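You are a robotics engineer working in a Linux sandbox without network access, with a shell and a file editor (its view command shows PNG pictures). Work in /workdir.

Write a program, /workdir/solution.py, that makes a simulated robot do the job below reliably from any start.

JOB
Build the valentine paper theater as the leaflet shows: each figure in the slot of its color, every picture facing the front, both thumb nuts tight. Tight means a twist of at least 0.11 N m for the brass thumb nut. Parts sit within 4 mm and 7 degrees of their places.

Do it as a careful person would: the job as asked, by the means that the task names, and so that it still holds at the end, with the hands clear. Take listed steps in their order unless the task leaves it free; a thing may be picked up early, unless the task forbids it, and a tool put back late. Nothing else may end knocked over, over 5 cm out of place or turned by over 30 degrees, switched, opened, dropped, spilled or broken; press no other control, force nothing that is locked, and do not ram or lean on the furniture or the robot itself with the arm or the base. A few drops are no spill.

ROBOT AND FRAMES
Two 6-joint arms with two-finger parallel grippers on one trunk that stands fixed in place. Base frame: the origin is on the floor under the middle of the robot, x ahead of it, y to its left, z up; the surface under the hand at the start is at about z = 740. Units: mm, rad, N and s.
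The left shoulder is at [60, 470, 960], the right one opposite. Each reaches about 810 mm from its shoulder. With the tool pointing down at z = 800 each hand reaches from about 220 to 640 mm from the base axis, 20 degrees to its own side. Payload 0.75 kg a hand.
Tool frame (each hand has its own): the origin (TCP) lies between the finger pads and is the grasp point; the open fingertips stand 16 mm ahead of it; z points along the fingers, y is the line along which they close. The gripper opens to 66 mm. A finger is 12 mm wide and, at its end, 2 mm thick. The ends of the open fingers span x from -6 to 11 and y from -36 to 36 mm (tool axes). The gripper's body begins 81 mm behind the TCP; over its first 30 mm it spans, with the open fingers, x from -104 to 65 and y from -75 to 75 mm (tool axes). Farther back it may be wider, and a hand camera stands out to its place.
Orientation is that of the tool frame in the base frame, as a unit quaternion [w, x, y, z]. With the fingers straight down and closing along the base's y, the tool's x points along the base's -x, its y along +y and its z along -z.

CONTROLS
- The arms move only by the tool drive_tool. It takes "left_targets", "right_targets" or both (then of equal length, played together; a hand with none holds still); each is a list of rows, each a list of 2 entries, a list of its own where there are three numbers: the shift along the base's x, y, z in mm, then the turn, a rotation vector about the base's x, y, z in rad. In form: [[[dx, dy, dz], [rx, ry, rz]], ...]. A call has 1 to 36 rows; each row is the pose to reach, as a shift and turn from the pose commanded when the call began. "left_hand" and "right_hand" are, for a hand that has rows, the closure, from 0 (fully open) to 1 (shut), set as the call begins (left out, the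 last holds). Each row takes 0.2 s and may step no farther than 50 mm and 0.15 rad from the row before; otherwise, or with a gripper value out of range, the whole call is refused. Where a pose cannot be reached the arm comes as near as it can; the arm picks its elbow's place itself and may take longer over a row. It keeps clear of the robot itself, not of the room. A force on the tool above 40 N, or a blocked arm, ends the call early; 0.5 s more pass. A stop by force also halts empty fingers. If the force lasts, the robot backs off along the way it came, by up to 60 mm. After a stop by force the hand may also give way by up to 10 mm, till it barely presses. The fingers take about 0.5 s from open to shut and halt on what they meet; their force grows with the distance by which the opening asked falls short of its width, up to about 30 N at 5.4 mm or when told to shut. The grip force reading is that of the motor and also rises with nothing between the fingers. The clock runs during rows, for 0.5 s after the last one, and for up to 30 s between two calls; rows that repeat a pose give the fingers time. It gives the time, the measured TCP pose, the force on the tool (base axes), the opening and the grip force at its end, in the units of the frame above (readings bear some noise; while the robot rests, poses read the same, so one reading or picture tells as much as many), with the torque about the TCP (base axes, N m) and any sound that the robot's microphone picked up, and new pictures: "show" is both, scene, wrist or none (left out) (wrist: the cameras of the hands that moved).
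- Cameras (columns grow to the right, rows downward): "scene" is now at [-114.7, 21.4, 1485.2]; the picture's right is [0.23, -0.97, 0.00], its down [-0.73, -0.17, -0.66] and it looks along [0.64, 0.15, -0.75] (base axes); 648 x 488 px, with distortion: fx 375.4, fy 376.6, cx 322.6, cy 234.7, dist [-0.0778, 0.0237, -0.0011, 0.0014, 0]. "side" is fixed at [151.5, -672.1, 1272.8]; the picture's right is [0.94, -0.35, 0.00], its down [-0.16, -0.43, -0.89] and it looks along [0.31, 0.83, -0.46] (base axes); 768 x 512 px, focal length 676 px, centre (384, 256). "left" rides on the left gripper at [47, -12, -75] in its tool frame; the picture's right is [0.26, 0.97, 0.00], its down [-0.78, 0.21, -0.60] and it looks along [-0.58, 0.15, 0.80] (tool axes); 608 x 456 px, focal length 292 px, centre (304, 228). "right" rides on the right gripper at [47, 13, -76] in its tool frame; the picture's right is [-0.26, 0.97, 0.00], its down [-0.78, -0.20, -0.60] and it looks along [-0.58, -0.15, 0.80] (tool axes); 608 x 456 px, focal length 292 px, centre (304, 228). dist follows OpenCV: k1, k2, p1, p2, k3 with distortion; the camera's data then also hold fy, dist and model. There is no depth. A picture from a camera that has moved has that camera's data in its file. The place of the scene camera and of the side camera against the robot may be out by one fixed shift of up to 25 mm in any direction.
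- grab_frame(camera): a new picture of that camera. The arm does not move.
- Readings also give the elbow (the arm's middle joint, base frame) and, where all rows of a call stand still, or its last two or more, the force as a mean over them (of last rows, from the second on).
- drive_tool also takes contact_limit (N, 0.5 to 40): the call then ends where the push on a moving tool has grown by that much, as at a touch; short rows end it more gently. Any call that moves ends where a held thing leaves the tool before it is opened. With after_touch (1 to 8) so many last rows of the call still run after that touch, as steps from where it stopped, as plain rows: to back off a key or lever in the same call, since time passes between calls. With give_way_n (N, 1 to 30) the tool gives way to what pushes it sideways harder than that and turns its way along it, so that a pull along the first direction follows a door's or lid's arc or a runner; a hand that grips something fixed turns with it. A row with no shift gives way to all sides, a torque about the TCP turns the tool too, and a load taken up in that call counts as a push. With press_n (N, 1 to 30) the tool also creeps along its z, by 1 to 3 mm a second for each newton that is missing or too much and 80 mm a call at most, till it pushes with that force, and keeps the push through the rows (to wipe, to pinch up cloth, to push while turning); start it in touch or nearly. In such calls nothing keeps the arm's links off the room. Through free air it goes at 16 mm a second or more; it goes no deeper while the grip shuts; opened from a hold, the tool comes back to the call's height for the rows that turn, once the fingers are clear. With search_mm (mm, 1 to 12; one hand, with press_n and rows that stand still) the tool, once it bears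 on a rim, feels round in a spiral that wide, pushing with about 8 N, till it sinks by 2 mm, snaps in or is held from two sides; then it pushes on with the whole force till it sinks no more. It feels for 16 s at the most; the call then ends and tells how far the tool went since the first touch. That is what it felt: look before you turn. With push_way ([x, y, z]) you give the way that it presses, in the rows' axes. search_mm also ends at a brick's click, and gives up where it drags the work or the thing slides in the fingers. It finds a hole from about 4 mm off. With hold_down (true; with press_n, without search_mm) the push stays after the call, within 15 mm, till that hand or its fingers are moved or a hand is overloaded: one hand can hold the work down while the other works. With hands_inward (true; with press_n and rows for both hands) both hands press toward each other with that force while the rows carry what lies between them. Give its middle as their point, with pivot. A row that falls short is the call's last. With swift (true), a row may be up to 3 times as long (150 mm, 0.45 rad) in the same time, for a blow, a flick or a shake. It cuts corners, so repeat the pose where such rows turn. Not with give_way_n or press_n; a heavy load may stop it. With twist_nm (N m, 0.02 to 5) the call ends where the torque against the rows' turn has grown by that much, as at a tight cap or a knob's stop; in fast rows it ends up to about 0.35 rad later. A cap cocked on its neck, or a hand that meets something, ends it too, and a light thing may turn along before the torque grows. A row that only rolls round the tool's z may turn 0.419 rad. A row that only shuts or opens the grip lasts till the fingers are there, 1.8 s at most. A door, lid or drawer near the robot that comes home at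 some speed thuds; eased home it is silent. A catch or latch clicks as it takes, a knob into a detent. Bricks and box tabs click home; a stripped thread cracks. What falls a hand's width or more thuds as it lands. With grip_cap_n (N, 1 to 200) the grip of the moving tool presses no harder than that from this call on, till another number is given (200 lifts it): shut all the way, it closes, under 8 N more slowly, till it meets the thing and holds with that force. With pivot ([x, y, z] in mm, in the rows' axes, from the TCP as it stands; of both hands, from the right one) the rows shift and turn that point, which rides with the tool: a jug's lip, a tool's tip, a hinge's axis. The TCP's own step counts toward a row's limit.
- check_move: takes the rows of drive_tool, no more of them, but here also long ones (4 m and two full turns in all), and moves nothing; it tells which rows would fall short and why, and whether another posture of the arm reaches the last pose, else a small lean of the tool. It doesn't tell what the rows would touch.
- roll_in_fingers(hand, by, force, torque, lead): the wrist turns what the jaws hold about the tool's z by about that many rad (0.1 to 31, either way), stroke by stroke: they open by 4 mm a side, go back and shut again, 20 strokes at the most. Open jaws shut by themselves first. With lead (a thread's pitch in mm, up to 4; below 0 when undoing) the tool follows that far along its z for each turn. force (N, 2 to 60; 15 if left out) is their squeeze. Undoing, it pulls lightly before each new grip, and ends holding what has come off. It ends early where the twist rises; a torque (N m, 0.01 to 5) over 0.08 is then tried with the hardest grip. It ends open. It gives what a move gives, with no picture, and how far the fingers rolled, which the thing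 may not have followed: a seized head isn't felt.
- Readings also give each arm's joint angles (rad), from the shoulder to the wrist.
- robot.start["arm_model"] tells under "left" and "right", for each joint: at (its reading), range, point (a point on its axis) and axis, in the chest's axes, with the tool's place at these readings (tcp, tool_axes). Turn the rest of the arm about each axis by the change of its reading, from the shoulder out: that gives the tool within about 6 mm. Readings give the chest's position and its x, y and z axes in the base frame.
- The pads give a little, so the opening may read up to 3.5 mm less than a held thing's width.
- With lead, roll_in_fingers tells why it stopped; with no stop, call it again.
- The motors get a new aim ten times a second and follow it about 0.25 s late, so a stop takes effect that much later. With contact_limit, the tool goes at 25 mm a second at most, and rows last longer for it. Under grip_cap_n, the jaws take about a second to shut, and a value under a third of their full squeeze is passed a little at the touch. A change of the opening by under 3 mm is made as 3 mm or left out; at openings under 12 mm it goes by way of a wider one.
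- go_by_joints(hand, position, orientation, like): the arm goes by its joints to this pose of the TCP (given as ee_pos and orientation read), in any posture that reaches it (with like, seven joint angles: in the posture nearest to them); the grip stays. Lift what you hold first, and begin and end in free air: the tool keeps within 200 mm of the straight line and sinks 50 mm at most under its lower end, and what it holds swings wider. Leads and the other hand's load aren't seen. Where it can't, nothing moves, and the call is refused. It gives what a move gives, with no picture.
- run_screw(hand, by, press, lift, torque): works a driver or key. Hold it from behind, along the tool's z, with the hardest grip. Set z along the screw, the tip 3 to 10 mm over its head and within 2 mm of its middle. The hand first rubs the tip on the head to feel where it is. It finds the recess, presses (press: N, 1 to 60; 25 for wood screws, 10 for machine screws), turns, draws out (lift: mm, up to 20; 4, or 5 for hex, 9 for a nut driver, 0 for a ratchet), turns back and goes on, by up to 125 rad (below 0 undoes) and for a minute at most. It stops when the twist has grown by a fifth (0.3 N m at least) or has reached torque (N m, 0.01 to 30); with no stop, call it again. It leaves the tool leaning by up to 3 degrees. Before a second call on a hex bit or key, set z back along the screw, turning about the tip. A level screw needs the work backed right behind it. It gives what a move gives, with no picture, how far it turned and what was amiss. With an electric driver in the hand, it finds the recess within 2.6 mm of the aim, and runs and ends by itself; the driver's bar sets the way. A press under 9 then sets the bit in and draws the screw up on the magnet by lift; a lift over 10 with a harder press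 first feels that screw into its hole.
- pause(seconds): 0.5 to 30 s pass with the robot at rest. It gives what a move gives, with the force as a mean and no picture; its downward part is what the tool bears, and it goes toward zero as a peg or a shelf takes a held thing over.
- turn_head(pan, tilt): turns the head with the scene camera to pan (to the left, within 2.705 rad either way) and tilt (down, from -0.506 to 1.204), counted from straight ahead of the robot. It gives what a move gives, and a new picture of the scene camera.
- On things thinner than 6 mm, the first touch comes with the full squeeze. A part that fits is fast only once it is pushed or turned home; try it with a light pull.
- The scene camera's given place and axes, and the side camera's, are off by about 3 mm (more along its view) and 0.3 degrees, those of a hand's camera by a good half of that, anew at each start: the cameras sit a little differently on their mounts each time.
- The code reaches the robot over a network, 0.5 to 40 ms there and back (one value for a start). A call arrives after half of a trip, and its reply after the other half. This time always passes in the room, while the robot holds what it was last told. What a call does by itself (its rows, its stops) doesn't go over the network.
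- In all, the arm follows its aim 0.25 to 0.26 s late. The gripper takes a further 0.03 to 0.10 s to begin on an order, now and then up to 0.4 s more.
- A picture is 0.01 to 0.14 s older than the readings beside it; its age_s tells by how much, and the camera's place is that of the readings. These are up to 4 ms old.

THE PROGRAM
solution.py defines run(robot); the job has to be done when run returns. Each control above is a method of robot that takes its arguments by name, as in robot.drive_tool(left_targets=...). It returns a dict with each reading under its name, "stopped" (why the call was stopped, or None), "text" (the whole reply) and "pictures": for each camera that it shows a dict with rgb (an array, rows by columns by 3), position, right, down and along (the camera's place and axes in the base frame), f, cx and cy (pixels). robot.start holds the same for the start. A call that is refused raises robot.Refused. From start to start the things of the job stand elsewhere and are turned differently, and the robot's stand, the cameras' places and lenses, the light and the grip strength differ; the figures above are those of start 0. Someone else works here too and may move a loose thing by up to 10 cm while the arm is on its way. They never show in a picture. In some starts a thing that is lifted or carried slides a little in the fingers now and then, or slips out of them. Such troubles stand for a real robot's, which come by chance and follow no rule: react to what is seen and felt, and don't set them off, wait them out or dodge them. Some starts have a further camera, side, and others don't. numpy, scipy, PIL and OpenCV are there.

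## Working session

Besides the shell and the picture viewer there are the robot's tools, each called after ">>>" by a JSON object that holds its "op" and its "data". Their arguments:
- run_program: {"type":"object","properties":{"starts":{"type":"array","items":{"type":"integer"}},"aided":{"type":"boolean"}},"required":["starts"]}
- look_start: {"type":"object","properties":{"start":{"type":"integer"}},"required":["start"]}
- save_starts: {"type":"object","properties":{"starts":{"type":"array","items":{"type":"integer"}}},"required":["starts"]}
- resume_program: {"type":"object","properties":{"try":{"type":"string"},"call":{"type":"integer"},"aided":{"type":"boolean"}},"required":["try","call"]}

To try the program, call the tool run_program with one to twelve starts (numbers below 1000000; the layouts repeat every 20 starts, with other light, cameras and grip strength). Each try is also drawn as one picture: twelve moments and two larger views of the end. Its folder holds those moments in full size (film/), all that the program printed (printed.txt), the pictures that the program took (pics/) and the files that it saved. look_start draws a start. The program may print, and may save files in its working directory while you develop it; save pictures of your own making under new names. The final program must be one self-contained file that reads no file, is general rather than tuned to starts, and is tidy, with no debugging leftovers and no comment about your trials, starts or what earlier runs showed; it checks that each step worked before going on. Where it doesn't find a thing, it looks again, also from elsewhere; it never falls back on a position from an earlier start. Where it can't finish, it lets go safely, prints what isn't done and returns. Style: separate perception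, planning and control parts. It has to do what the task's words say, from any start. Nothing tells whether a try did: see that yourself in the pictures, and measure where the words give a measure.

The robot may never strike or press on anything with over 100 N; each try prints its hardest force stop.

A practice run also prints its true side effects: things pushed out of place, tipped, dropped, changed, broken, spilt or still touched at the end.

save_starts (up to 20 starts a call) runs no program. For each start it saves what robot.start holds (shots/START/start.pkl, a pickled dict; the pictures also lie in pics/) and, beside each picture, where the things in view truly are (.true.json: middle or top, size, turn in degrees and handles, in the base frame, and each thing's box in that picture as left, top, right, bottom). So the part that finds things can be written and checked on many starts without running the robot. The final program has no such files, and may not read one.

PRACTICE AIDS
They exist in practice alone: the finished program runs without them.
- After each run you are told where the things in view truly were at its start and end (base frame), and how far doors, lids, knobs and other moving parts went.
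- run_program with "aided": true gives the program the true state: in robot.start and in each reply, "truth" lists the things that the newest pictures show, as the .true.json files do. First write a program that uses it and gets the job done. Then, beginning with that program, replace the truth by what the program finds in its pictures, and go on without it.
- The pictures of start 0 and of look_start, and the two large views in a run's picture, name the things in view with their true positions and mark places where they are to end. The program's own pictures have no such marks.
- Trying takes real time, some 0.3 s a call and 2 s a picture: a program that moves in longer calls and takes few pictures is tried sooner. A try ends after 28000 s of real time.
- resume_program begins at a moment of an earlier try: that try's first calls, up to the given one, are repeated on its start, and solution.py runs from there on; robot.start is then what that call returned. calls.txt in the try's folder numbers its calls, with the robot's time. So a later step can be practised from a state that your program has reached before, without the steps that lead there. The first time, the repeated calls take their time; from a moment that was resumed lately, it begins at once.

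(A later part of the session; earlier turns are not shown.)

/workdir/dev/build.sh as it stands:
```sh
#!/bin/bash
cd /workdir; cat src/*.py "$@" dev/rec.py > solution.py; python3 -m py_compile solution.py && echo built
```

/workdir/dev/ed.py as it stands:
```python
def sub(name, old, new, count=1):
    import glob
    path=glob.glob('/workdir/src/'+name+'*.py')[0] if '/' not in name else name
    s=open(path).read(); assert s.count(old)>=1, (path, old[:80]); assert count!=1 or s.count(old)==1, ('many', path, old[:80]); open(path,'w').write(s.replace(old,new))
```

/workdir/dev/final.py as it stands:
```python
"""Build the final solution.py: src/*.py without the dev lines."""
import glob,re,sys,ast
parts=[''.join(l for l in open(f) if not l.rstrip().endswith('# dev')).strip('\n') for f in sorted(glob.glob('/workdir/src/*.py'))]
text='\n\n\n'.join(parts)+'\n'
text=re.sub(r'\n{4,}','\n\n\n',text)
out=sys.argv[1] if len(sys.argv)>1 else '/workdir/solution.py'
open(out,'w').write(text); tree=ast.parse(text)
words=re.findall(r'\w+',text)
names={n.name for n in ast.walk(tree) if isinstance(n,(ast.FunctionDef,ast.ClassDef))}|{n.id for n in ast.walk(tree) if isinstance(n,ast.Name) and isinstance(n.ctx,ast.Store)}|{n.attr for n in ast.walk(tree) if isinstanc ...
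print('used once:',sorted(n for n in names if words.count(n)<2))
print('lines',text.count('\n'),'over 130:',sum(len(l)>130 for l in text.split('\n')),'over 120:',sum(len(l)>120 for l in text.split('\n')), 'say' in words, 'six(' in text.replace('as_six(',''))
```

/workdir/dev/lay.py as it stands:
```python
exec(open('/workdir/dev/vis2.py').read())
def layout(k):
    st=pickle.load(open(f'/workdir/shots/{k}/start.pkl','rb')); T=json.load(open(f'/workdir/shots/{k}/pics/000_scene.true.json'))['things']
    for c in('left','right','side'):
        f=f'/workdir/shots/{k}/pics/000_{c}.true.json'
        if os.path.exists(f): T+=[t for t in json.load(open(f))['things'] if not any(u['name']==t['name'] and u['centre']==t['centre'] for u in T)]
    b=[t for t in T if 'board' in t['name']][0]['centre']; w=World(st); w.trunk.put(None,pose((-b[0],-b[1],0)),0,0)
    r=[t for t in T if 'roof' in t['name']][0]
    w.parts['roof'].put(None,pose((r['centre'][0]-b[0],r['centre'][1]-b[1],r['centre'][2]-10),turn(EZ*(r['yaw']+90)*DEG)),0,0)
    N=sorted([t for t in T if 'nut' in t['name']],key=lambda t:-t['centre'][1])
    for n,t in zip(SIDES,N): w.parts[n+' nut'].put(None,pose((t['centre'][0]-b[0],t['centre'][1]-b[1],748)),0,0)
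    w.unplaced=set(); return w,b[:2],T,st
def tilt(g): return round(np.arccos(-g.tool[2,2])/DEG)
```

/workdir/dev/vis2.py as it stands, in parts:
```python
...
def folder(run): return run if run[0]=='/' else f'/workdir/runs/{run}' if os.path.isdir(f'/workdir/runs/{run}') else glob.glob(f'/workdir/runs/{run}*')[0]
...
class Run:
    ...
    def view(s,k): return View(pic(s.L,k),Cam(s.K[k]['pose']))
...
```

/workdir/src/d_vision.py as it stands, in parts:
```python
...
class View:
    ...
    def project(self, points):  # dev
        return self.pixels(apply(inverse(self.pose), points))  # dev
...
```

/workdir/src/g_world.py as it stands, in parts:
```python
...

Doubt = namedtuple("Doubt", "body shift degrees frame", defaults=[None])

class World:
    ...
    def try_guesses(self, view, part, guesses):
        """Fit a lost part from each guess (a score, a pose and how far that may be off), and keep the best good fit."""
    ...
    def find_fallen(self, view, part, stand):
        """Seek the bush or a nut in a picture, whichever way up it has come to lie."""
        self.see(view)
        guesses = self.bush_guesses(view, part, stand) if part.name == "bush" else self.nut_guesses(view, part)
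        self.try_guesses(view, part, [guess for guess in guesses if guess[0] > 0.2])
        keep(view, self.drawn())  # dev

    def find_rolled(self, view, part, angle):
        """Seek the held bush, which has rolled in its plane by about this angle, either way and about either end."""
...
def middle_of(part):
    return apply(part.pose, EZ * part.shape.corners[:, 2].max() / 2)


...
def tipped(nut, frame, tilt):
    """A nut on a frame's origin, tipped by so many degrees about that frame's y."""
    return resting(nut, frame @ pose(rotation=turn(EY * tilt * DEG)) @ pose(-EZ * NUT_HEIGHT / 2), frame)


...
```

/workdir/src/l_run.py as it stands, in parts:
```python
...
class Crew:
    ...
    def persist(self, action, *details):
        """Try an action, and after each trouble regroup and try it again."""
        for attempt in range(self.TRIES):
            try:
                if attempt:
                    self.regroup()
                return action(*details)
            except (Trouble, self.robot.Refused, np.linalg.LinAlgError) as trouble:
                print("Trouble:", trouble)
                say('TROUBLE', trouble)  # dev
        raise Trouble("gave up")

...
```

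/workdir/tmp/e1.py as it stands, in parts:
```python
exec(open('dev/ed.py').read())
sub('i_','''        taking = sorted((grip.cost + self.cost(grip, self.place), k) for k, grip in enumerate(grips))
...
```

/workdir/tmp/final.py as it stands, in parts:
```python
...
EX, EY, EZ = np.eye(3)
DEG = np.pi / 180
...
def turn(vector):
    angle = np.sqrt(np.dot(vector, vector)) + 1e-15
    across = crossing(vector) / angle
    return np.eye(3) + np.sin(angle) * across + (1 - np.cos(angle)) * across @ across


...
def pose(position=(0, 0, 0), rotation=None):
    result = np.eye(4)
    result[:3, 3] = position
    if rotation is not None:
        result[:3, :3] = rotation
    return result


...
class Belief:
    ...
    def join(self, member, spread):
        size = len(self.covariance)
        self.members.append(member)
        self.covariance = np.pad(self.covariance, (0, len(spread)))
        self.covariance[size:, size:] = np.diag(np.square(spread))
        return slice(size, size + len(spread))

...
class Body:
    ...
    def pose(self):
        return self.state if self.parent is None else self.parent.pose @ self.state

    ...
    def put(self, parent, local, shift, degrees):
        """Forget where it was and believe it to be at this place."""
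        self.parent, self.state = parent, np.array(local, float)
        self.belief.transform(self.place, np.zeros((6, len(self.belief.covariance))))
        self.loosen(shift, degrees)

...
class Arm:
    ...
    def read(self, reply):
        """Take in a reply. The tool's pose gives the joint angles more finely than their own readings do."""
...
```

View /workdir/tmp/o.png

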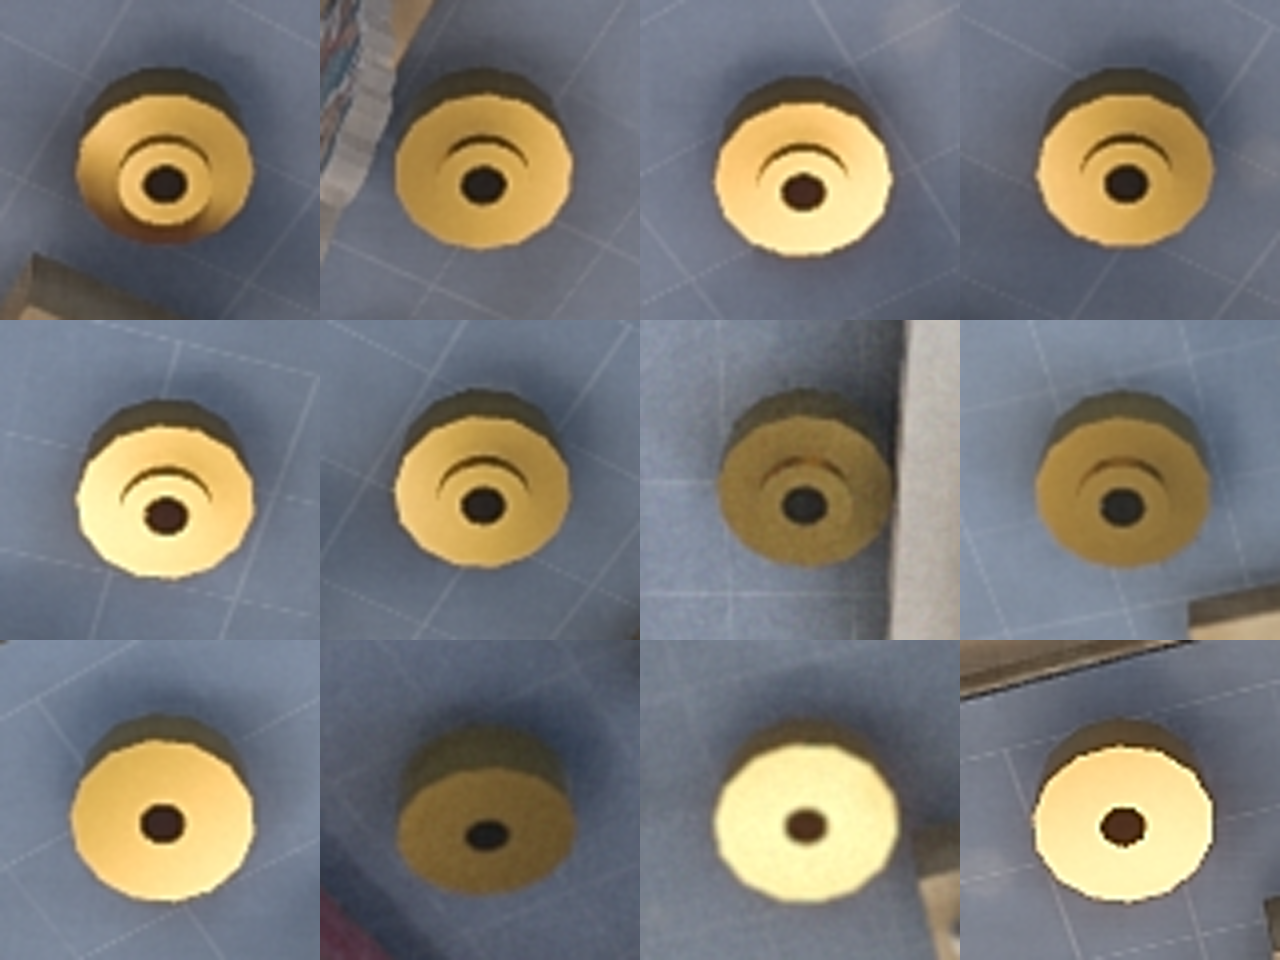

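```bash
cd /workdir; export OMP_NUM_THREADS=1 OPENBLAS_NUM_THREADS=1; grep -n "NUT_COLLAR" src/c_kit.py | head -2; cat > dev/nutcheck2.py <<'E'
exec(open('/workdir/dev/vis2.py').read())
import re
def collar(view, nut):
    middle = middle_of(nut)
    toward = np.arctan2(*(view.pose[:3, 3] - middle)[1::-1]) + np.linspace(-0.6, 0.6, 7)
    ways = np.c_[np.cos(toward), np.sin(toward), 0 * toward]
    points = middle + EZ * 5 + np.arange(4.5, 9.6, 0.5)[:, None, None] * ways
    px = view.project(points).astype(np.float32)
    b = cv2.remap(view.rgb.astype(np.float32).sum(2), px[..., 0], px[..., 1], cv2.INTER_LINEAR).mean(1)
    return b, (b / np.minimum(np.maximum.accumulate(b), np.maximum.accumulate(b[::-1])[::-1])).min()
for s in (340,341,342,343,344,347,348,349,350):
    R=Run('031_start%d'%s); L=R.L; lines=open(folder('031_start%d'%s)+'/out.txt').readlines()
    for line in lines:
        if 'LOOKED' in line:
            k=int(line.split()[0]); kk=max(j for j in range(k+1) if L[j][2].get('pictures'))
            C=[l for l in lines if l.split()[0]==str(k) and 'candidate' in l]
            nm=' '.join(C[0].split()[2:4])
            sc={0:0,1:0}
            for l in C:
                v=np.array(l.split('[')[1].split(']')[0].split(),float); up=turn(v[3:]*DEG)[2,2]
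                if abs(up)>0.99 and l.split()[4]=='0.6': sc[int(up<0)]=max(sc[int(up<0)],float(l.split()[5]))
            part=R.B[nm]; part.parent=None; part.state=R.K[kk]['bodies'][nm]
            if abs(part.pose[2,2])<0.99: continue
            b,c=collar(R.view(kk),part)
            print(s,k,'verdict',int(part.pose[2,2]<0),sc,round(sc[1]-sc[0],2),'dip',round(c,2),(b/b.max()).round(2))
E
python3 dev/nutcheck2.py
```

```text
15:NUT_WIDTH, NUT_HEIGHT, NUT_COLLAR = 24.7, 12.0, 3.0
165:    shape.prism(circle((0, 0), NUT_WIDTH, 20), 2, NUT_COLLAR, NUT_HEIGHT, (150, 110, 40), None, BRASS, smooth=True)
340 37 verdict 1 {0: 1.3, 1: 1.44} 0.14 dip 0.47 [0.98 1.   1.   0.77 0.44 0.42 0.69 0.86 0.88 0.88 0.89]
340 47 verdict 1 {0: 1.28, 1: 1.4} 0.12 dip 0.43 [0.98 1.   1.   0.81 0.4  0.37 0.67 0.85 0.86 0.86 0.86]
340 72 verdict 0 {0: 1.33, 1: 1.3} -0.03 dip 0.4 [0.9  0.48 0.37 0.69 0.92 0.95 0.95 0.96 0.98 0.99 1.  ]
340 91 verdict 1 {0: 1.32, 1: 1.42} 0.1 dip 0.4 [0.95 0.97 1.   0.81 0.41 0.35 0.64 0.84 0.86 0.86 0.86]
340 138 verdict 0 {0: 1.37, 1: 1.25} -0.12 dip 0.99 [0.97 0.97 0.97 0.98 0.98 0.98 0.98 0.97 0.98 0.99 1.  ]
341 41 verdict 0 {0: 1.39, 1: 1.25} -0.14 dip 1.0 [1.   1.   0.99 0.99 0.99 0.99 0.98 0.98 0.98 0.98 0.97]
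341 43 verdict 0 {0: 1.38, 1: 1.24} -0.14 dip 1.0 [1.   0.99 0.99 0.99 0.99 0.99 0.98 0.98 0.98 0.98 0.98]
342 41 verdict 0 {0: 1.41, 1: 1.25} -0.16 dip 1.0 [1.   1.   0.99 0.99 0.98 0.98 0.98 0.97 0.97 0.96 0.96]
342 62 verdict 0 {0: 1.41, 1: 1.29} -0.12 dip 1.0 [0.97 0.97 0.98 0.99 0.99 0.99 0.99 0.98 0.99 1.   1.  ]
342 82 verdict 1 {0: 1.26, 1: 1.37} 0.11 dip 0.72 [1.   1.   0.99 0.86 0.68 0.68 0.79 0.9  0.91 0.92 0.94]
342 107 verdict 1 {0: 1.33, 1: 1.35} 0.02 dip 0.46 [0.99 1.   1.   0.8  0.47 0.42 0.68 0.88 0.9  0.89 0.9 ]
342 157 verdict 0 {0: 1.41, 1: 1.3} -0.11 dip 1.0 [0.98 0.98 0.99 1.   1.   1.   1.   0.99 1.   0.99 0.99]
343 27 verdict 0 {0: 1.39, 1: 1.18} -0.21 dip 1.0 [1.   0.99 0.99 0.99 0.99 0.98 0.98 0.98 0.98 0.97 0.97]
343 29 verdict 0 {0: 1.42, 1: 1.35} -0.07 dip 1.0 [0.99 0.99 1.   1.   0.99 0.99 1.   0.99 0.99 0.99 1.  ]
344 40 verdict 0 {0: 1.39, 1: 1.22} -0.17 dip 1.0 [1.   1.   1.   1.   1.   0.99 0.98 0.97 0.97 0.97 0.97]
344 60 verdict 0 {0: 1.43, 1: 1.29} -0.14 dip 1.0 [1.   1.   1.   1.   1.   1.   1.   1.   1.   1.   0.99]
344 80 verdict 1 {0: 1.33, 1: 1.44} 0.11 dip 0.67 [0.99 1.   0.99 0.82 0.64 0.63 0.8  0.92 0.94 0.94 0.94]
344 129 verdict 0 {0: 1.4, 1: 1.22} -0.18 dip 1.0 [1.   0.99 0.99 0.98 0.98 0.97 0.96 0.96 0.95 0.95 0.94]
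347 38 verdict 0 {0: 1.42, 1: 1.26} -0.16 dip 1.0 [1.   0.99 0.99 0.99 0.98 0.98 0.98 0.98 0.97 0.97 0.96]
347 40 verdict 0 {0: 1.42, 1: 1.28} -0.14 dip 1.0 [1.   0.99 0.99 0.99 0.98 0.98 0.97 0.97 0.96 0.96 0.96]
348 42 verdict 1 {0: 1.21, 1: 1.33} 0.12 dip 0.65 [1.   0.99 0.92 0.76 0.59 0.62 0.76 0.87 0.9  0.9  0.91]
348 94 verdict 0 {0: 1.35, 1: 1.18} -0.17 dip 1.0 [1.   1.   1.   1.   1.   1.   1.   0.99 0.99 0.99 1.  ]
348 96 verdict 0 {0: 1.35, 1: 1.25} -0.1 dip 1.0 [1. 1. 1. 1. 1. 1. 1. 1. 1. 1. 1.]
349 37 verdict 0 {0: 1.42, 1: 1.29} -0.13 dip 1.0 [0.99 0.99 1.   1.   1.   1.   1.   0.99 0.99 0.99 0.99]
349 39 verdict 0 {0: 1.43, 1: 1.32} -0.11 dip 1.0 [1.   1.   1.   0.99 0.99 0.99 1.   0.99 0.99 0.99 0.99]
350 42 verdict 0 {0: 1.33, 1: 1.31} -0.02 dip 0.52 [0.79 0.42 0.41 0.74 0.96 0.98 0.97 0.97 0.98 0.99 1.  ]
350 62 verdict 1 {0: 1.31, 1: 1.42} 0.11 dip 0.45 [0.98 0.99 1.   0.8  0.47 0.4  0.63 0.88 0.88 0.87 0.88]
350 104 verdict 0 {0: 1.42, 1: 1.25} -0.17 dip 1.0 [1.   0.99 0.99 0.98 0.98 0.97 0.96 0.96 0.95 0.95 0.94]
```

```bash
cd /workdir; grep -vE "candidate|calibrate" runs/031_start345/out.txt | cut -c1-330 | tail -25; grep -vE "candidate|calibrate" runs/031_start351/out.txt | cut -c1-200 | grep -E "DIP|peck|STUCK|JOB"; grep -n "def spare_reach" -B2 -A22 src/h_plan.py
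```

```text
0 board 0.67 [-506.7   -5.3   -0.     0.     0.    -0.2]
18    stage 0.79 [ 41.  -0. 764.  -0.   0.   0.]
19 glance [148.     0.84] [92.    0.86] [14.    0.91] [14.    0.91]
19 JOB puppy left 1.63 tilt 42.0 sweep 0.0 drop 0 skew 0
21   approach puppy [150.     0.78] 0.73
23   approach puppy [165.     0.75] 0.73
25   closed 1.9 [ 0.1 -0.6  0.7 -0.1 -0.1  0.2] [0.1 0.  3.2]
26   lifted [-0.11  0.01 25.78] 1.9 [-0.9  0.6 -4.6]
29   lookout [-250.66  -26.76   63.66]
32   measure [-1.4 -1.9 21.3 -0.5 -0.2  0.4] grip [ 0.3 -0.1 -0.5 -0.3 -0.1 -0.1] F [-8.4  6.6  1.2] [95.    0.53] [161.     0.66] 0.82 0.88
35   measure [-2.3 -0.5 13.5  0.5  0.2  0. ] grip [ 0.3 -0.1 -0.2 -0.2  0.2 -0.2] F [-12.2   6.4   1.1] [72.    0.57] [163.     0.65] 0.81 0.88
38 STOP left None time: 73.2
left_ee_pos: [563.0, 7.2, 833.8]
left_orientation: [0.25, 0.66, 0.663, -0.251]
left_force: [-7.5, 5.9, 3.2]
left_ft_torque: [-0.08, -0.05, 0.04]
left_gripper_width: 1.9
left_grip_force: 29.1
left_joint angles: [0.581, 1.227, 0.0, 0.415, 0.653, 1.14, -1.155]
left_elbow: [312.9, 304.0, 1005
39 TROUBLE the left arm stopped: out of reach
39 END cpu 13.72 sim 74.0 wall 231.62
19 JOB lamb left 0.01 tilt 30.0 sweep 0.0 drop 0 skew 0
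39 DIP 0 [2.92 1.18] -0.04 [ 0.02  1.    1.    1.   -1.   -1.  ] 2.3
40 DIP 0 [-0.46 -1.19] 0.34 [ 0.89  1.    1.    1.   -1.   -1.  ] 2.6
41 DIP 0 [-0.74 -2.29] 0.17 [ 1.  1.  1.  1. -1. -1.] 2.3
42 DIP 0 [2.  2.1] 0.46 [-1.  1.  1.  1. -1. -1.] 2.4
43 DIP 0 [-1.72 -2.1 ] -0.07 [ 1.  1.  1.  1. -1. -1.] 2.4
44 DIP 0 [1.09 1.21] 0.31 [-1.  1.  1.  1. -1. -1.] 2.5
45 DIP 0 [-2.17 -3.02] 0.17 [ 1.  1.  1.  1. -1. -1.] 2.4
46 DIP 1 [1.9  1.99] 0.37 [-1.  1.  1.  1. -1. -1.] 3.4
47 DIP 1 [1.21 1.25] 0.44 [-1.  1.  1.  1. -1. -1.] 3.3
48 DIP 1 [0.2  1.16] 0.59 [-1.  1.  1.  1. -1. -1.] 3.4
49 DIP 1 [-1.39  0.87] 0.14 [-1.  1.  1.  1. -1. -1.] 3.4
50 DIP 1 [1.89 0.44] 0.28 [-1.  1.  1.  1. -1. -1.] 3.4
51 DIP 1 [ 0.09 -0.69] 0.02 [-1.  1.  1.  1. -1. -1.] 3.3
52 DIP 1 [ 0.09 -1.04] 0.23 [-1.  1.  1.  1. -1. -1.] 3.4
55 STUCK False
59     peck [-0. -0.] [-2.81  0.2   0.13] [-8.5  4.8  4.3]
63     peck [ 0.15 -0.  ] [ 0.45  2.12 -0.03] [-4.7  2.4  3.8]
64     peck [ 0.15 -0.  ] [ 1.67  0.44 -0.24] [-0.5  0.   4.3]
67     peck [-0. -0.] [-2.    0.99  0.06] [-7.1  4.8  5.3]
69     peck [ 0.15 -0.15] [2.04 0.17 0.47] [-2.4  1.   4. ]
72     peck [-0.   -0.15] [ 0.69 -1.31  0.01] [-0.1 -0.5  3.2]
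73     peck [-0. -0.] [ 1.16 -0.23  0.61] [1.1 0.2 2.9]
77     peck [-0.    0.15] [-1.75  0.34  0.23] [-2.6  1.7  3.1]
78     peck [-0. -0.] [ 0.41 -0.54 -0.85] [ 0.8 -1.1  2.6]
82     peck [-0.15  0.3 ] [-1.79  0.28 -0.  ] [-7.9  4.6  4.5]
94 JOB puppy left 0.24 tilt 30.0 sweep 0.0 drop 0 skew 0
118 DIP 1 [0.42 0.11] -0.23 [-1.  1.  1.  1. -1. -1.] 3.5
119 DIP 1 [ 2.19 -1.11] -0.07 [-1.  1.  1.  1. -1. -1.] 3.6
120 DIP 1 [ 0.44 -0.03] -0.03 [-1.  1.  1.  1. -1. -1.] 3.6
121 DIP 1 [-0.7  -0.53] 0.01 [-1.  1.  1.  1. -1. -1.] 3.5
122 DIP 1 [-2.14  1.  ] -0.06 [-1.  1.  1.  1. -1. -1.] 3.4
123 DIP 1 [1.58 1.05] -0.04 [-1.  1.  1.  1. -1. -1.] 3.6
124 DIP 1 [-0.46 -1.4 ] 0.02 [-1.  1.  1.  1. -1. -1.] 3.5
125 DIP 0 [-0.16 -0.53] -0.29 [-0.64  1.    1.    1.   -1.   -1.  ] 2.4
126 DIP 0 [-0.92  0.01] -0.29 [-1.  1.  1.  1. -1. -1.] 2.6
127 DIP 0 [1.57 1.66] 0.04 [-1.  1.  1.  1. -1. -1.] 2.6
128 DIP 0 [-2.42 -0.74] -0.27 [ 1.  1.  1.  1. -1. -1.] 2.3
129 DIP 0 [1.45 0.29] -0.16 [-1.  1.  1.  1. -1. -1.] 2.6
130 DIP 0 [-1.88 -1.76] -0.2 [ 1.  1.  1.  1. -1. -1.] 2.5
131 DIP 0 [ 1.39 -0.26] -0.07 [-1.  1.  1.  1. -1. -1.] 2.6
134 STUCK False
138     peck [-0. -0.] [-0.47  0.97 -6.32] [ 1.9 -0.7  2.4]
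77-
78-
79:def spare_reach(arm, tool):
80-    """The same, but less near the deck and the shoulder's stop, and below zero where a joint cannot take the pose."""
81-    spare = min(wrist_spare(arm, tool), 1.5 * deck_spare(arm, tool))
82-    if spare <= 0:
83-        return spare
84-    joints = joints_for(arm.side, inverse(arm.base) @ tool) - arm.state[arm.OFFSET]
85-    play = np.minimum(joints - JOINT_LOW, JOINT_HIGH - joints)
86-    if np.delete(play, 1).min() < 0.1 or joints[4] < 0.2:
87-        return -100.0
88-    return min(spare, 350 * (play[1] - 0.04))
89-
90-
91-def leaning(bearing, tilt, roll):
92-    """Fingers down, rolled about the vertical, then tilted so that they point toward this bearing."""
93-    return turn(tilt * np.array([np.sin(bearing), -np.cos(bearing), 0])) @ turn(EZ * roll) @ DOWN
94-
95-
96-def looking_at(arm, target, bearing, tilt, how_far):
97-    """The tool pose, leaning this way, from which its camera has the target straight ahead."""
98-    tool = pose(rotation=leaning(bearing, tilt, bearing))
99-    return shifted(tool, target - apply(tool @ arm.camera.state, (0, 0, how_far)))
100-
101-
```

```bash
cd /workdir; ls runs/030_start1009 runs/030_start1009/pics | head -40; sed -n 1,6p runs/030_start1009/calls.txt | cut -c1-600; sed -n 30,34p runs/030_start1009/calls.txt | cut -c1-600; cat runs/030_start1009/pics/$(ls runs/030_start1009/pics | grep json | sed -n 20p); cat dev/rec.py; for r in runs/030_*; do echo $r $(tail -1 $r/out.txt); done
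```

```text
runs/030_start1009:
calls.txt
film
film.png
log.stream
out.txt
pics
printed.txt
solution.py
views.stream

runs/030_start1009/pics:
000_left.json
000_left.png
000_right.json
000_right.png
000_scene.json
000_scene.png
000_side.json
000_side.png
006_left.json
006_left.png
008_left.json
008_left.png
011_left.json
011_left.png
015_right.json
015_right.png
017_right.json
017_right.png
020_right.json
020_right.png
022_scene.json
022_scene.png
023_scene.json
023_scene.png
027_right.json
027_right.png
029_right.json
029_right.png
1 2.6 s go_by_joints
2 3.4 s go_by_joints
3 7.2 s drive_tool
4 9.2 s drive_tool
5 9.2 s grab_frame
6 11.5 s drive_tool
30 85.9 s drive_tool
31 85.9 s grab_frame
32 88.3 s drive_tool
33 88.4 s grab_frame
34 90.0 s drive_tool
{"position": [391.1, 149.9, 858.3], "right": [-0.0572, 0.9921, -0.1122], "down": [0.4209, 0.1258, 0.8983], "along": [0.9053, 0.0042, -0.4247], "f": 292.2, "cx": 304.0, "cy": 228.0, "age_s": 0.05}

import pickle, time, sys
np.set_printoptions(precision=2, suppress=True, linewidth=220)
class Rec:
    def __init__(s, robot):
        s.robot = robot; s.start = robot.start; s.Refused = robot.Refused; s.count = 0; s.file = open('log.stream', 'wb'); s.add('start', {}, robot.start)
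    def add(s, name, kw, r):
        r = dict(r); r['wall'] = time.time(); s.time = r.get("time", s.__dict__.get("time", 0))
        if r.get('pictures'):
            r['pictures'] = {k: {**p, 'rgb': cv2.imencode('.png', np.ascontiguousarray(p['rgb']))[1]} for k, p in r['pictures'].items()}
        pickle.dump((name, kw, r), s.file); s.file.flush(); s.count += 1
        odd = [l for l in r.get('text', '').split('\n') if l and not l.startswith(('left', 'right', 'time', 'chest', 'head', 'taken'))]
        if odd and name != 'start': say('TEXT', odd)
    def __getattr__(s, name):
        f = getattr(s.robot, name)
        def call(**kw):
            if s.time > 3100: raise SystemError('dev time limit')
            r = f(**kw); s.add(name, kw, r); return r
        return call
OUT = open('out.txt', 'w'); KEPT = open('views.stream', 'wb')
def say(*a):
    print(REC.count - 1, *[round(float(x), 2) if isinstance(x, (float, np.floating)) else x for x in a], file=OUT, flush=True)
def six(p):
    d = as_six(p); return np.r_[d[:3], d[3:] / DEG].round(1)
def keep(view, drawn):
    pickle.dump((REC.count - 1, dict(pose=view.pose, bodies={b.name: b.pose for b in drawn})), KEPT); KEPT.flush()
plain_run = run
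def run(robot):
    global REC
    REC = Rec.__new__(Rec); REC.__init__(robot); t = time.process_time(); w = time.time()
    try: globals().get('experiment', plain_run)(REC)
    except Exception:
        import traceback; traceback.print_exc(); traceback.print_exc(file=OUT); OUT.flush()
    finally: say('END cpu', time.process_time() - t, 'sim', REC.time, 'wall', time.time() - w)
runs/030_start1000 773 END cpu 285.68 sim 1544.3 wall 7395.76
runs/030_start1001 754 END cpu 299.85 sim 1497.3 wall 7291.59
runs/030_start1002 742 END cpu 222.24 sim 1442.7 wall 7084.22
runs/030_start1003 785 END cpu 238.25 sim 1540.7 wall 7522.56
runs/030_start1004 711 END cpu 263.74 sim 1441.0 wall 7182.75
runs/030_start1005 778 END cpu 259.22 sim 1563.7 wall 7661.38
runs/030_start1006 1111 END cpu 399.32 sim 2096.2 wall 10961.32
runs/030_start1007 823 END cpu 342.76 sim 1655.0 wall 7852.15
runs/030_start1008 724 END cpu 252.22 sim 1427.5 wall 7038.48
runs/030_start1009 729 END cpu 320.32 sim 1419.1 wall 6701.94
runs/030_start1010 394 END cpu 251.48 sim 733.5 wall 3133.68
runs/030_start1011 808 END cpu 278.47 sim 1584.3 wall 7740.95
```

```bash
cd /workdir; export OMP_NUM_THREADS=1 OPENBLAS_NUM_THREADS=1; cat > tmp/p.py <<'E'
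exec(open('dev/ed.py').read())
sub('g_','''        self.try_guesses(view, part, [guess for guess in guesses if guess[0] > 0.2])
''','''        self.try_guesses(view, part, [guess for guess in guesses if guess[0] > 0.2])
        if part.name != "bush" and part.pose[2, 2] > 0.99 and shows_collar(view, part):
            part.put(None, tipped(part, part.pose, 180), (2, 2, 0), 0)
''')
sub('g_','''Doubt = namedtuple(''','''def shows_collar(view, nut):
    """Whether a level nut has its collar up. The collar's side then is a dark arc between the hole and the rim."""
    bearings = np.arctan2(*(view.pose - nut.pose)[1::-1, 3]) + np.linspace(-0.6, 0.6, 7)
    arcs = np.arange(4, 9.6, 0.5)[:, None, None] * np.c_[np.cos(bearings), np.sin(bearings), 0 * bearings]
    pixels = view.project(middle_of(nut) + 5 * EZ + arcs).astype(np.float32)
    bright = cv2.remap(view.rgb.astype(np.float32).sum(2), pixels[..., 0], pixels[..., 1], cv2.INTER_LINEAR).mean(1)
    inward, outward = np.maximum.accumulate(bright), np.maximum.accumulate(bright[::-1])[::-1]
    return (bright < 0.86 * np.minimum(inward, outward)).any()


Doubt = namedtuple(''')
sub('l_','np.linalg.LinAlgError','ValueError')
E
python3 tmp/p.py; sed -i 's/b,c=collar(R.view(kk),part)/b,c=collar(R.view(kk),part); print(shows_collar(R.view(kk),part),end=" ")/' dev/nutcheck2.py; python3 dev/nutcheck2.py | cut -c1-70; dev/build.sh; cat dev/fake.py | head -120
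```

```text
True 340 37 verdict 1 {0: 1.3, 1: 1.44} 0.14 dip 0.47 [0.98 1.   1.   
True 340 47 verdict 1 {0: 1.28, 1: 1.4} 0.12 dip 0.43 [0.98 1.   1.   
True 340 72 verdict 0 {0: 1.33, 1: 1.3} -0.03 dip 0.4 [0.9  0.48 0.37 
True 340 91 verdict 1 {0: 1.32, 1: 1.42} 0.1 dip 0.4 [0.95 0.97 1.   0
False 340 138 verdict 0 {0: 1.37, 1: 1.25} -0.12 dip 0.99 [0.97 0.97 0
False 341 41 verdict 0 {0: 1.39, 1: 1.25} -0.14 dip 1.0 [1.   1.   0.9
False 341 43 verdict 0 {0: 1.38, 1: 1.24} -0.14 dip 1.0 [1.   0.99 0.9
False 342 41 verdict 0 {0: 1.41, 1: 1.25} -0.16 dip 1.0 [1.   1.   0.9
False 342 62 verdict 0 {0: 1.41, 1: 1.29} -0.12 dip 1.0 [0.97 0.97 0.9
True 342 82 verdict 1 {0: 1.26, 1: 1.37} 0.11 dip 0.72 [1.   1.   0.99
True 342 107 verdict 1 {0: 1.33, 1: 1.35} 0.02 dip 0.46 [0.99 1.   1. 
False 342 157 verdict 0 {0: 1.41, 1: 1.3} -0.11 dip 1.0 [0.98 0.98 0.9
False 343 27 verdict 0 {0: 1.39, 1: 1.18} -0.21 dip 1.0 [1.   0.99 0.9
False 343 29 verdict 0 {0: 1.42, 1: 1.35} -0.07 dip 1.0 [0.99 0.99 1. 
False 344 40 verdict 0 {0: 1.39, 1: 1.22} -0.17 dip 1.0 [1.   1.   1. 
False 344 60 verdict 0 {0: 1.43, 1: 1.29} -0.14 dip 1.0 [1.   1.   1. 
True 344 80 verdict 1 {0: 1.33, 1: 1.44} 0.11 dip 0.67 [0.99 1.   0.99
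False 344 129 verdict 0 {0: 1.4, 1: 1.22} -0.18 dip 1.0 [1.   0.99 0.9
False 347 38 verdict 0 {0: 1.42, 1: 1.26} -0.16 dip 1.0 [1.   0.99 0.9
False 347 40 verdict 0 {0: 1.42, 1: 1.28} -0.14 dip 1.0 [1.   0.99 0.9
True 348 42 verdict 1 {0: 1.21, 1: 1.33} 0.12 dip 0.65 [1.   0.99 0.92
False 348 94 verdict 0 {0: 1.35, 1: 1.18} -0.17 dip 1.0 [1.   1.   1. 
False 348 96 verdict 0 {0: 1.35, 1: 1.25} -0.1 dip 1.0 [1. 1. 1. 1. 1.
False 349 37 verdict 0 {0: 1.42, 1: 1.29} -0.13 dip 1.0 [0.99 0.99 1. 
False 349 39 verdict 0 {0: 1.43, 1: 1.32} -0.11 dip 1.0 [1.   1.   1. 
True 350 42 verdict 0 {0: 1.33, 1: 1.31} -0.02 dip 0.52 [0.79 0.42 0.4
True 350 62 verdict 1 {0: 1.31, 1: 1.42} 0.11 dip 0.45 [0.98 0.99 1.  
False 350 104 verdict 0 {0: 1.42, 1: 1.25} -0.17 dip 1.0 [1.   0.99 0.
built
"""python dev/fake.py LAYOUT [events]: run solution.py on a crude stand-in robot. events: dict as text."""
import sys,os,runpy,copy
exec(open('/workdir/dev/lay.py').read())
K=int(sys.argv[1]); EV=eval(sys.argv[2]) if len(sys.argv)>2 else {}
rng=np.random.default_rng(EV.get('seed',K))
class Fake:
    class Refused(Exception): pass
    def __init__(s):
        s.w,b,T,st=layout(K%20); w=s.w; s.t=0; s.jobs={j.part:j for j in leaflet(w)}; s.lag=Lag(); s.A={}; s.warned=set(); s.calls=0
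        for n,a in w.arms.items():
            a.state[3:9]=rng.normal(size=6)*np.array([15,12,12,45,30,45])*1e-3; a.state[:3]=rng.normal(size=3)*2
            s.A[n]=dict(cmd=a.reading.copy(),q=a.joints.copy(),cq=a.joints.copy(),way=np.zeros(6),open=66.,held=None,twist=0.,wind=0.)
        for p in w.parts.values(): p.shape.shiny=False
        s.cams={n:given_pose(p) for n,p in st['pictures'].items()}; s.lens={n:{k:p[k] for k in('f','cx','cy')} for n,p in st['pictures'].items()}
        s.size={n:p['rgb'].shape for n,p in st['pictures'].items()}; s.mount={n:a.camera.state.copy() for n,a in w.arms.items()}
        for a in w.arms.values(): a.camera.state=a.camera.state@step(rng.normal(size=6)*six_spreads(1,0.15))
        s.headtrue=w.trunk.pose@shifted(s.cams['scene'],rng.normal(size=3)*10); s.engaged={}; s.thread={}; s.tight={}; s.lifts={}
        for j in list(s.jobs.values())[:eval(os.environ.get('SPAN','0,99'))[0]]: j.part.put(j.base,j.seat_on_base,0,0)
        s.start=s.reply(); s.start['pictures']={n:s.picture(n) for n in('scene','left','right')}
    def picture(s,n):
        w=s.w; drawn=w.drawn(); given=s.cams['scene'] if n=='scene' else chain(w.arms[n].side,s.A[n]['q'])[0]@s.mount[n]
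        if n!='scene':
            for f,side in zip(w.fingers,(1,-1)): f.put(w.arms[n],pose((0,side*s.A[n]['open']/2,0)),0,0)
            drawn=drawn+w.fingers
        v=View(dict(rgb=np.zeros(s.size[n],np.uint8),**s.lens[n]),Cam(s.headtrue if n=='scene' else w.arms[n].camera.pose))
        v.f*=2; v.centre=v.centre*2+0.5; v.width*=2; v.height*=2
        d=Drawing(v,drawn); im=cv2.resize(d.colours.astype(np.float32)[d.face],None,fx=.5,fy=.5,interpolation=cv2.INTER_AREA)
        im=np.clip(cv2.GaussianBlur(im,(0,0),0.6)+rng.normal(size=im.shape)*2,0,255).astype(np.uint8)
        return dict(rgb=im,position=given[:3,3],right=given[:3,0],down=given[:3,1],along=given[:3,2],**s.lens[n])
    def reply(s,text=''):
        r=dict(stopped=None,text=text,time=s.t,pictures={}); s.calls+=1
        for n,A in s.A.items():
            p=chain(SIDES[n],A['q'])[0]; x,y,z,ww=Rotation.from_matrix(p[:3,:3]).as_quat()
            r.update({n+'_ee_pos':p[:3,3].round(1),n+'_orientation':[ww,x,y,z],n+'_joint angles':np.insert(A['q'],2,0).round(3),n+'_gripper_width':A['open'],n+'_force':[0,0,0],n+'_ft_torque':np.array([0,0,A['twist']+rng.normal()*0.025])})
        return r
    def grab_frame(s,camera): return dict(pictures={camera:s.picture(camera)})
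    def turn_head(s,pan,tilt): return dict(s.reply(),pictures={'scene':s.picture('scene')})
    def go_by_joints(s,hand,position,orientation,like):
        ww,x,y,z=orientation; s.row(hand,pose(position,Rotation.from_quat([x,y,z,ww]).as_matrix())); s.t+=2; return s.reply()
    def setq(s,n,q):
        a=s.w.arms[n]; s.A[n]['q']=a.joints=q; a.weight=weight_on(a.side,q); a.posed=None
    def force_pose(s,n,tool): s.setq(n,s.w.arms[n].joints_to_reach(tool))
    def warn(s,*a):
        if a[:3] not in s.warned: s.warned.add(a[:3]); print('  FAKE call',s.calls,*a,flush=True)
    def row(s,n,cmd):
        A,w=s.A[n],s.w; a=w.arms[n]; before=a.pose; cq=joints_for(a.side,cmd)
        if np.linalg.norm(cmd[:3,3]-cmd[:3,2]*HAND-SHOULDER*(1,a.side,1))>605.5 or (cq<JOINT_LOW).any() or (cq>JOINT_HIGH).any(): s.warn('REACH',n,s.calls,cq); return False
        if np.abs(cq-A['cq']).max()>0.7: s.warn('JUMP',n,s.calls,cq-A['cq'])
        moved=np.abs(cq-A['cq']).max()>1e-6
        A['way']=np.clip(A['way']+(cq-A['cq'])/0.004,-1,1); A['cq'],A['cmd']=cq,cmd
        if moved:
            wt=weight_on(a.side,cq); jit=rng.normal(size=6)*0.0006; s.setq(n,np.clip(A['q'],cq+s.lag.of(wt,np.ones(6))+jit,cq+s.lag.of(wt,-np.ones(6))+jit))
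        p=A['held']; A['twist']=0.
        if p is w.stage:
            S=a.pose@A['rel']; w.stage.state=pose((*S[:2,3],STAGE_TOP),turn(EZ*heading(S)))
            if not Planner.stands_free(Planner,w.stage.pose,[w.board]+[q for q in w.parts.values() if q.parent is None],0): s.warn('STAGE HITS','','')
        elif p is not None and p in s.thread:
            d=-heading(a.pose@inverse(before)); j=s.jobs[p]; A['twist']=0.07
            s.thread[p]-=d/2/np.pi
            if s.thread[p]<0: A['wind']=min(A['wind']-s.thread[p]*2*np.pi*0.76,0.42); s.thread[p]=0; A['twist']+=A['wind']; s.tight[p.name]=round(A['wind'],2)
            p.state=j.seat_on_base@pose(EZ*s.thread[p])
            off=np.linalg.norm((apply(a.pose,PAD)-p.pose[:3,3])[:2])
            if off>7: s.warn('NUT OFF',n,'',off)
        elif p is not None:
            j=s.jobs[p]; like=min((pose(rotation=turn(EZ*2*np.pi*k/j.turns)) for k in range(j.turns)),key=lambda l:apart(p.pose@l,j.seat_pose())[1]); E=inverse(j.seat_pose())@p.pose@like; e=E[:3,3]
            if np.linalg.norm(e[:2])<10 and e[2]<j.depth:
                if not s.engaged.get(p) and np.abs(e[:2]).max()<(1.5 if j.turns>1 else 0.7): s.engaged[p]=True
                fix=np.r_[-e[:2],max(0,j.thread-e[2])] if s.engaged.get(p) else EZ*(j.depth-e[2])
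                s.force_pose(n,shifted(a.pose,j.seat_pose()[:3,:3]@fix))
            elif e[2]>j.depth+3 or np.linalg.norm(e[:2])>10: s.engaged[p]=False
            if p.name in EV.get('slide',{}) and p.pose[2,3]>A['z0']+20: p.state=pose(PAD)@step(np.array(EV['slide'].pop(p.name))*(1,1,1,DEG,DEG,DEG))@pose(-PAD)@p.state; s.warn('SLIDE',p.name,'')
            if p.name in EV.get('drop',{}) and p.pose[2,3]>A['z0']+20:
                s.warn('DROP',p.name,''); A['held']=None; A['open']=0.; p.put(None,eval(EV['drop'].pop(p.name)),0,0)
        for name in list(EV.get('move',{})):
            b=w.stage if name=='stage' else w.parts[name]
            if np.linalg.norm(b.pose[:3,3]-a.pose[:3,3])<EV['move'][name][3]:
                x,y,yaw,_=EV['move'].pop(name); b.state=shifted(turned(b.state,EZ*yaw*DEG),(x,y,0)); s.warn('MOVE',name,'')
        pts=arm_points(a,a.pose,A['open']); carried=A['held'] if A['held'] is not w.stage and A['held'] not in s.thread else None
        for b in w.drawn():
            if b is not A['held'] and not (A['held'] is w.stage and b.rides_on(w.stage)):
                r=room(pts,[b],1)
                if r<-1 and not (b is w.stage and A['open']<17 and r>-7): s.warn('TOUCH',n,b.name,round(r,1))
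                if carried and not s.engaged.get(carried) and carried.pose[2,3]>A['z0']+16 and room(load_points(carried,carried.pose),[b],1)<-2 and apart(carried.pose,s.jobs[carried].seat_pose())[0]>s.jobs[carried].depth+3: s.warn('LOAD',carried.name,b.name)
        o=w.other(a); d=cKDTree(arm_points(o,o.pose,s.A[o.name]['open'])).query(pts,distance_upper_bound=12)[0].min()
        if d<10: s.warn('ARMS','','',d)
        return True
    def grip(s,n,width):
        A,w=s.A[n],s.w; a=w.arms[n]; p=A['held']
        if p is not None and width>A['open']:
            A['held']=None; A['wind']=0
            if p is not w.stage and p not in s.thread:
                j=s.jobs[p]
                if s.engaged.get(p): p.put(j.base,j.seat_on_base@pose(EZ*(j.thread or EV.get('stuck',{}).pop(p.name,0))),0,0); s.thread.update({p:6.2} if j.thread else {})
                else:
                    P=p.pose
                    if p.name=='bush':
                        if P[2,3]>775 and P[2,2]>0.9:
                            P=lying(p,pose((-88,-155,748),turn(EZ*np.pi)),True,EY*33)
                        elif abs(P[2,2])>0.5:
                            back=P[2,0]>0; d=unit(P[:3,2]*(1,1,0)); P=lying(p,pose((*(apply(P,EZ*15)[:2]+d[:2]*10*np.sign(P[2,2])),748),turn(EZ*np.arctan2(d[1],d[0]))),back)
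                    p.put(None,P,0,0); print('  FAKE let go',p.name,six(p.pose),'back up' if P[2,0]>0 else 'face up')
        if A['held'] is None and width<A['open']:
            line=apply(a.pose,[PAD+EY*y+(dx,0,dz) for y in np.arange(-A['open']/2,A['open']/2,0.5) for dx,dz in((0,0),(0,4),(0,7.5))])
            for p in list(w.parts.values())[::-1]+[w.stage]:
                if room(line,[p],1)<0.3 and width<1:
                    j=s.jobs.get(p); by_stage=p is w.stage or (p.name.endswith('wall') and p.parent is w.stage and a.pose[2,3]<850)
                    A['open']=11.3 if by_stage else j.shut; A['held']=w.stage if by_stage else p; A['z0']=p.pose[2,3]; A['rel']=inverse(a.pose)@w.stage.pose
                    if not by_stage and p not in s.thread:
                        L=inverse(a.pose)@p.pose; ax=min([x*sg for x in np.eye(3) for sg in(1,-1)] if not j.thread else [turn(EZ*k*np.pi/90)[0] for k in range(180)],key=lambda x:-(L[:3,:3]@x)[1]); d=L[:3,:3]@ax
                        L=pose(PAD,turn(np.cross(d,EY)))@pose(-PAD)@L; L[1,3]=0; s.engaged[p]=p.parent is not None; p.put(a,L,0,0)
                    return
        if A['held'] is None: A['open']=width
    def drive_tool(s,**kw):
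        text=''
        for n,A in s.A.items():
            if n+'_targets' not in kw: continue
            rows=kw[n+'_targets']; assert 1<=len(rows)<=36; base=A['cmd'].copy(); last=base; p=A['held']
            if p is not None and p is not s.w.stage and s.jobs[p].thread and s.engaged.get(p) and p not in s.thread and abs(rows[-1][1][2])>0.1:
                s.thread[p]=6.2; p.put(s.jobs[p].base,s.jobs[p].seat_on_base@pose(EZ*6.2),0,0)
            if n+'_hand' in kw: s.grip(n,66*(1-kw[n+'_hand']))
```

```bash
cd /workdir; export OMP_NUM_THREADS=1 OPENBLAS_NUM_THREADS=1; sed -n 120,160p dev/fake.py | cut -c1-250
(python3 dev/fake.py 3 "{'drop':{'left nut':'tipped(p,pose((-110,150,748)),180)'},'slide':{'left wall':(0,0,9,0,0,0)}}" > tmp/f1.txt 2>&1 &) ; (python3 dev/fake.py 12 "{'drop':{'right nut':'tipped(p,pose((-100,-120,748)),0)'},'move':{'roof':(20,60,20,150)}}" > tmp/f2.txt 2>&1 &) ; sleep 5; python3 dev/final.py tmp/final.py; cat src/a_math.py | head -40
```

```text
            if n+'_hand' in kw: s.grip(n,66*(1-kw[n+'_hand']))
            for sh,rv in rows:
                c=pose(base[:3,3]+sh,turn(np.array(rv))@base[:3,:3]); d=apart(last,c); last=c; assert d[0]<=50 and d[1]<=0.15,d
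                s.t+=0.2
                if not s.row(n,c): text='out of reach'; break
        s.t+=0.5; return s.reply(text)
d=f'/workdir/tmp/fake{K}'+os.environ.get('TAG',''); os.makedirs(d,exist_ok=True); os.chdir(d)
F=Fake(); g=runpy.run_path('/workdir/solution.py'); g['run'](F)
print('layout',K,'calls',F.calls,'time',round(F.t),'not seated:',[p.name for p,j in F.jobs.items() if p.parent is not j.base or not j.sits()],F.tight,'stage',six(F.w.stage.pose),'cpu',round(time.process_time()))
import resource;print('rss',resource.getrusage(0).ru_maxrss//1024)
used once: []
lines 2645 over 130: 0 over 120: 0 False False
from collections import namedtuple
from contextlib import suppress
from itertools import islice, product

import cv2
import numpy as np
from scipy.sparse.csgraph import dijkstra
from scipy.spatial import cKDTree
from scipy.spatial.transform import Rotation


# ============================================================================
# Poses: 4 x 4 matrices, lengths in mm
# ============================================================================

EX, EY, EZ = np.eye(3)
DEG = np.pi / 180


def crossing(vector):
    x, y, z = vector
    return np.array([[0.0, -z, y], [z, 0.0, -x], [-y, x, 0.0]])


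def turn(vector):
    angle = np.sqrt(np.dot(vector, vector)) + 1e-15
    across = crossing(vector) / angle
    return np.eye(3) + np.sin(angle) * across + (1 - np.cos(angle)) * across @ across


def turn_vector(matrix):
    return Rotation.from_matrix(matrix[:3, :3]).as_rotvec()


def pose(position=(0, 0, 0), rotation=None):
    result = np.eye(4)
    result[:3, 3] = position
    if rotation is not None:
        result[:3, :3] = rotation
    return result
```

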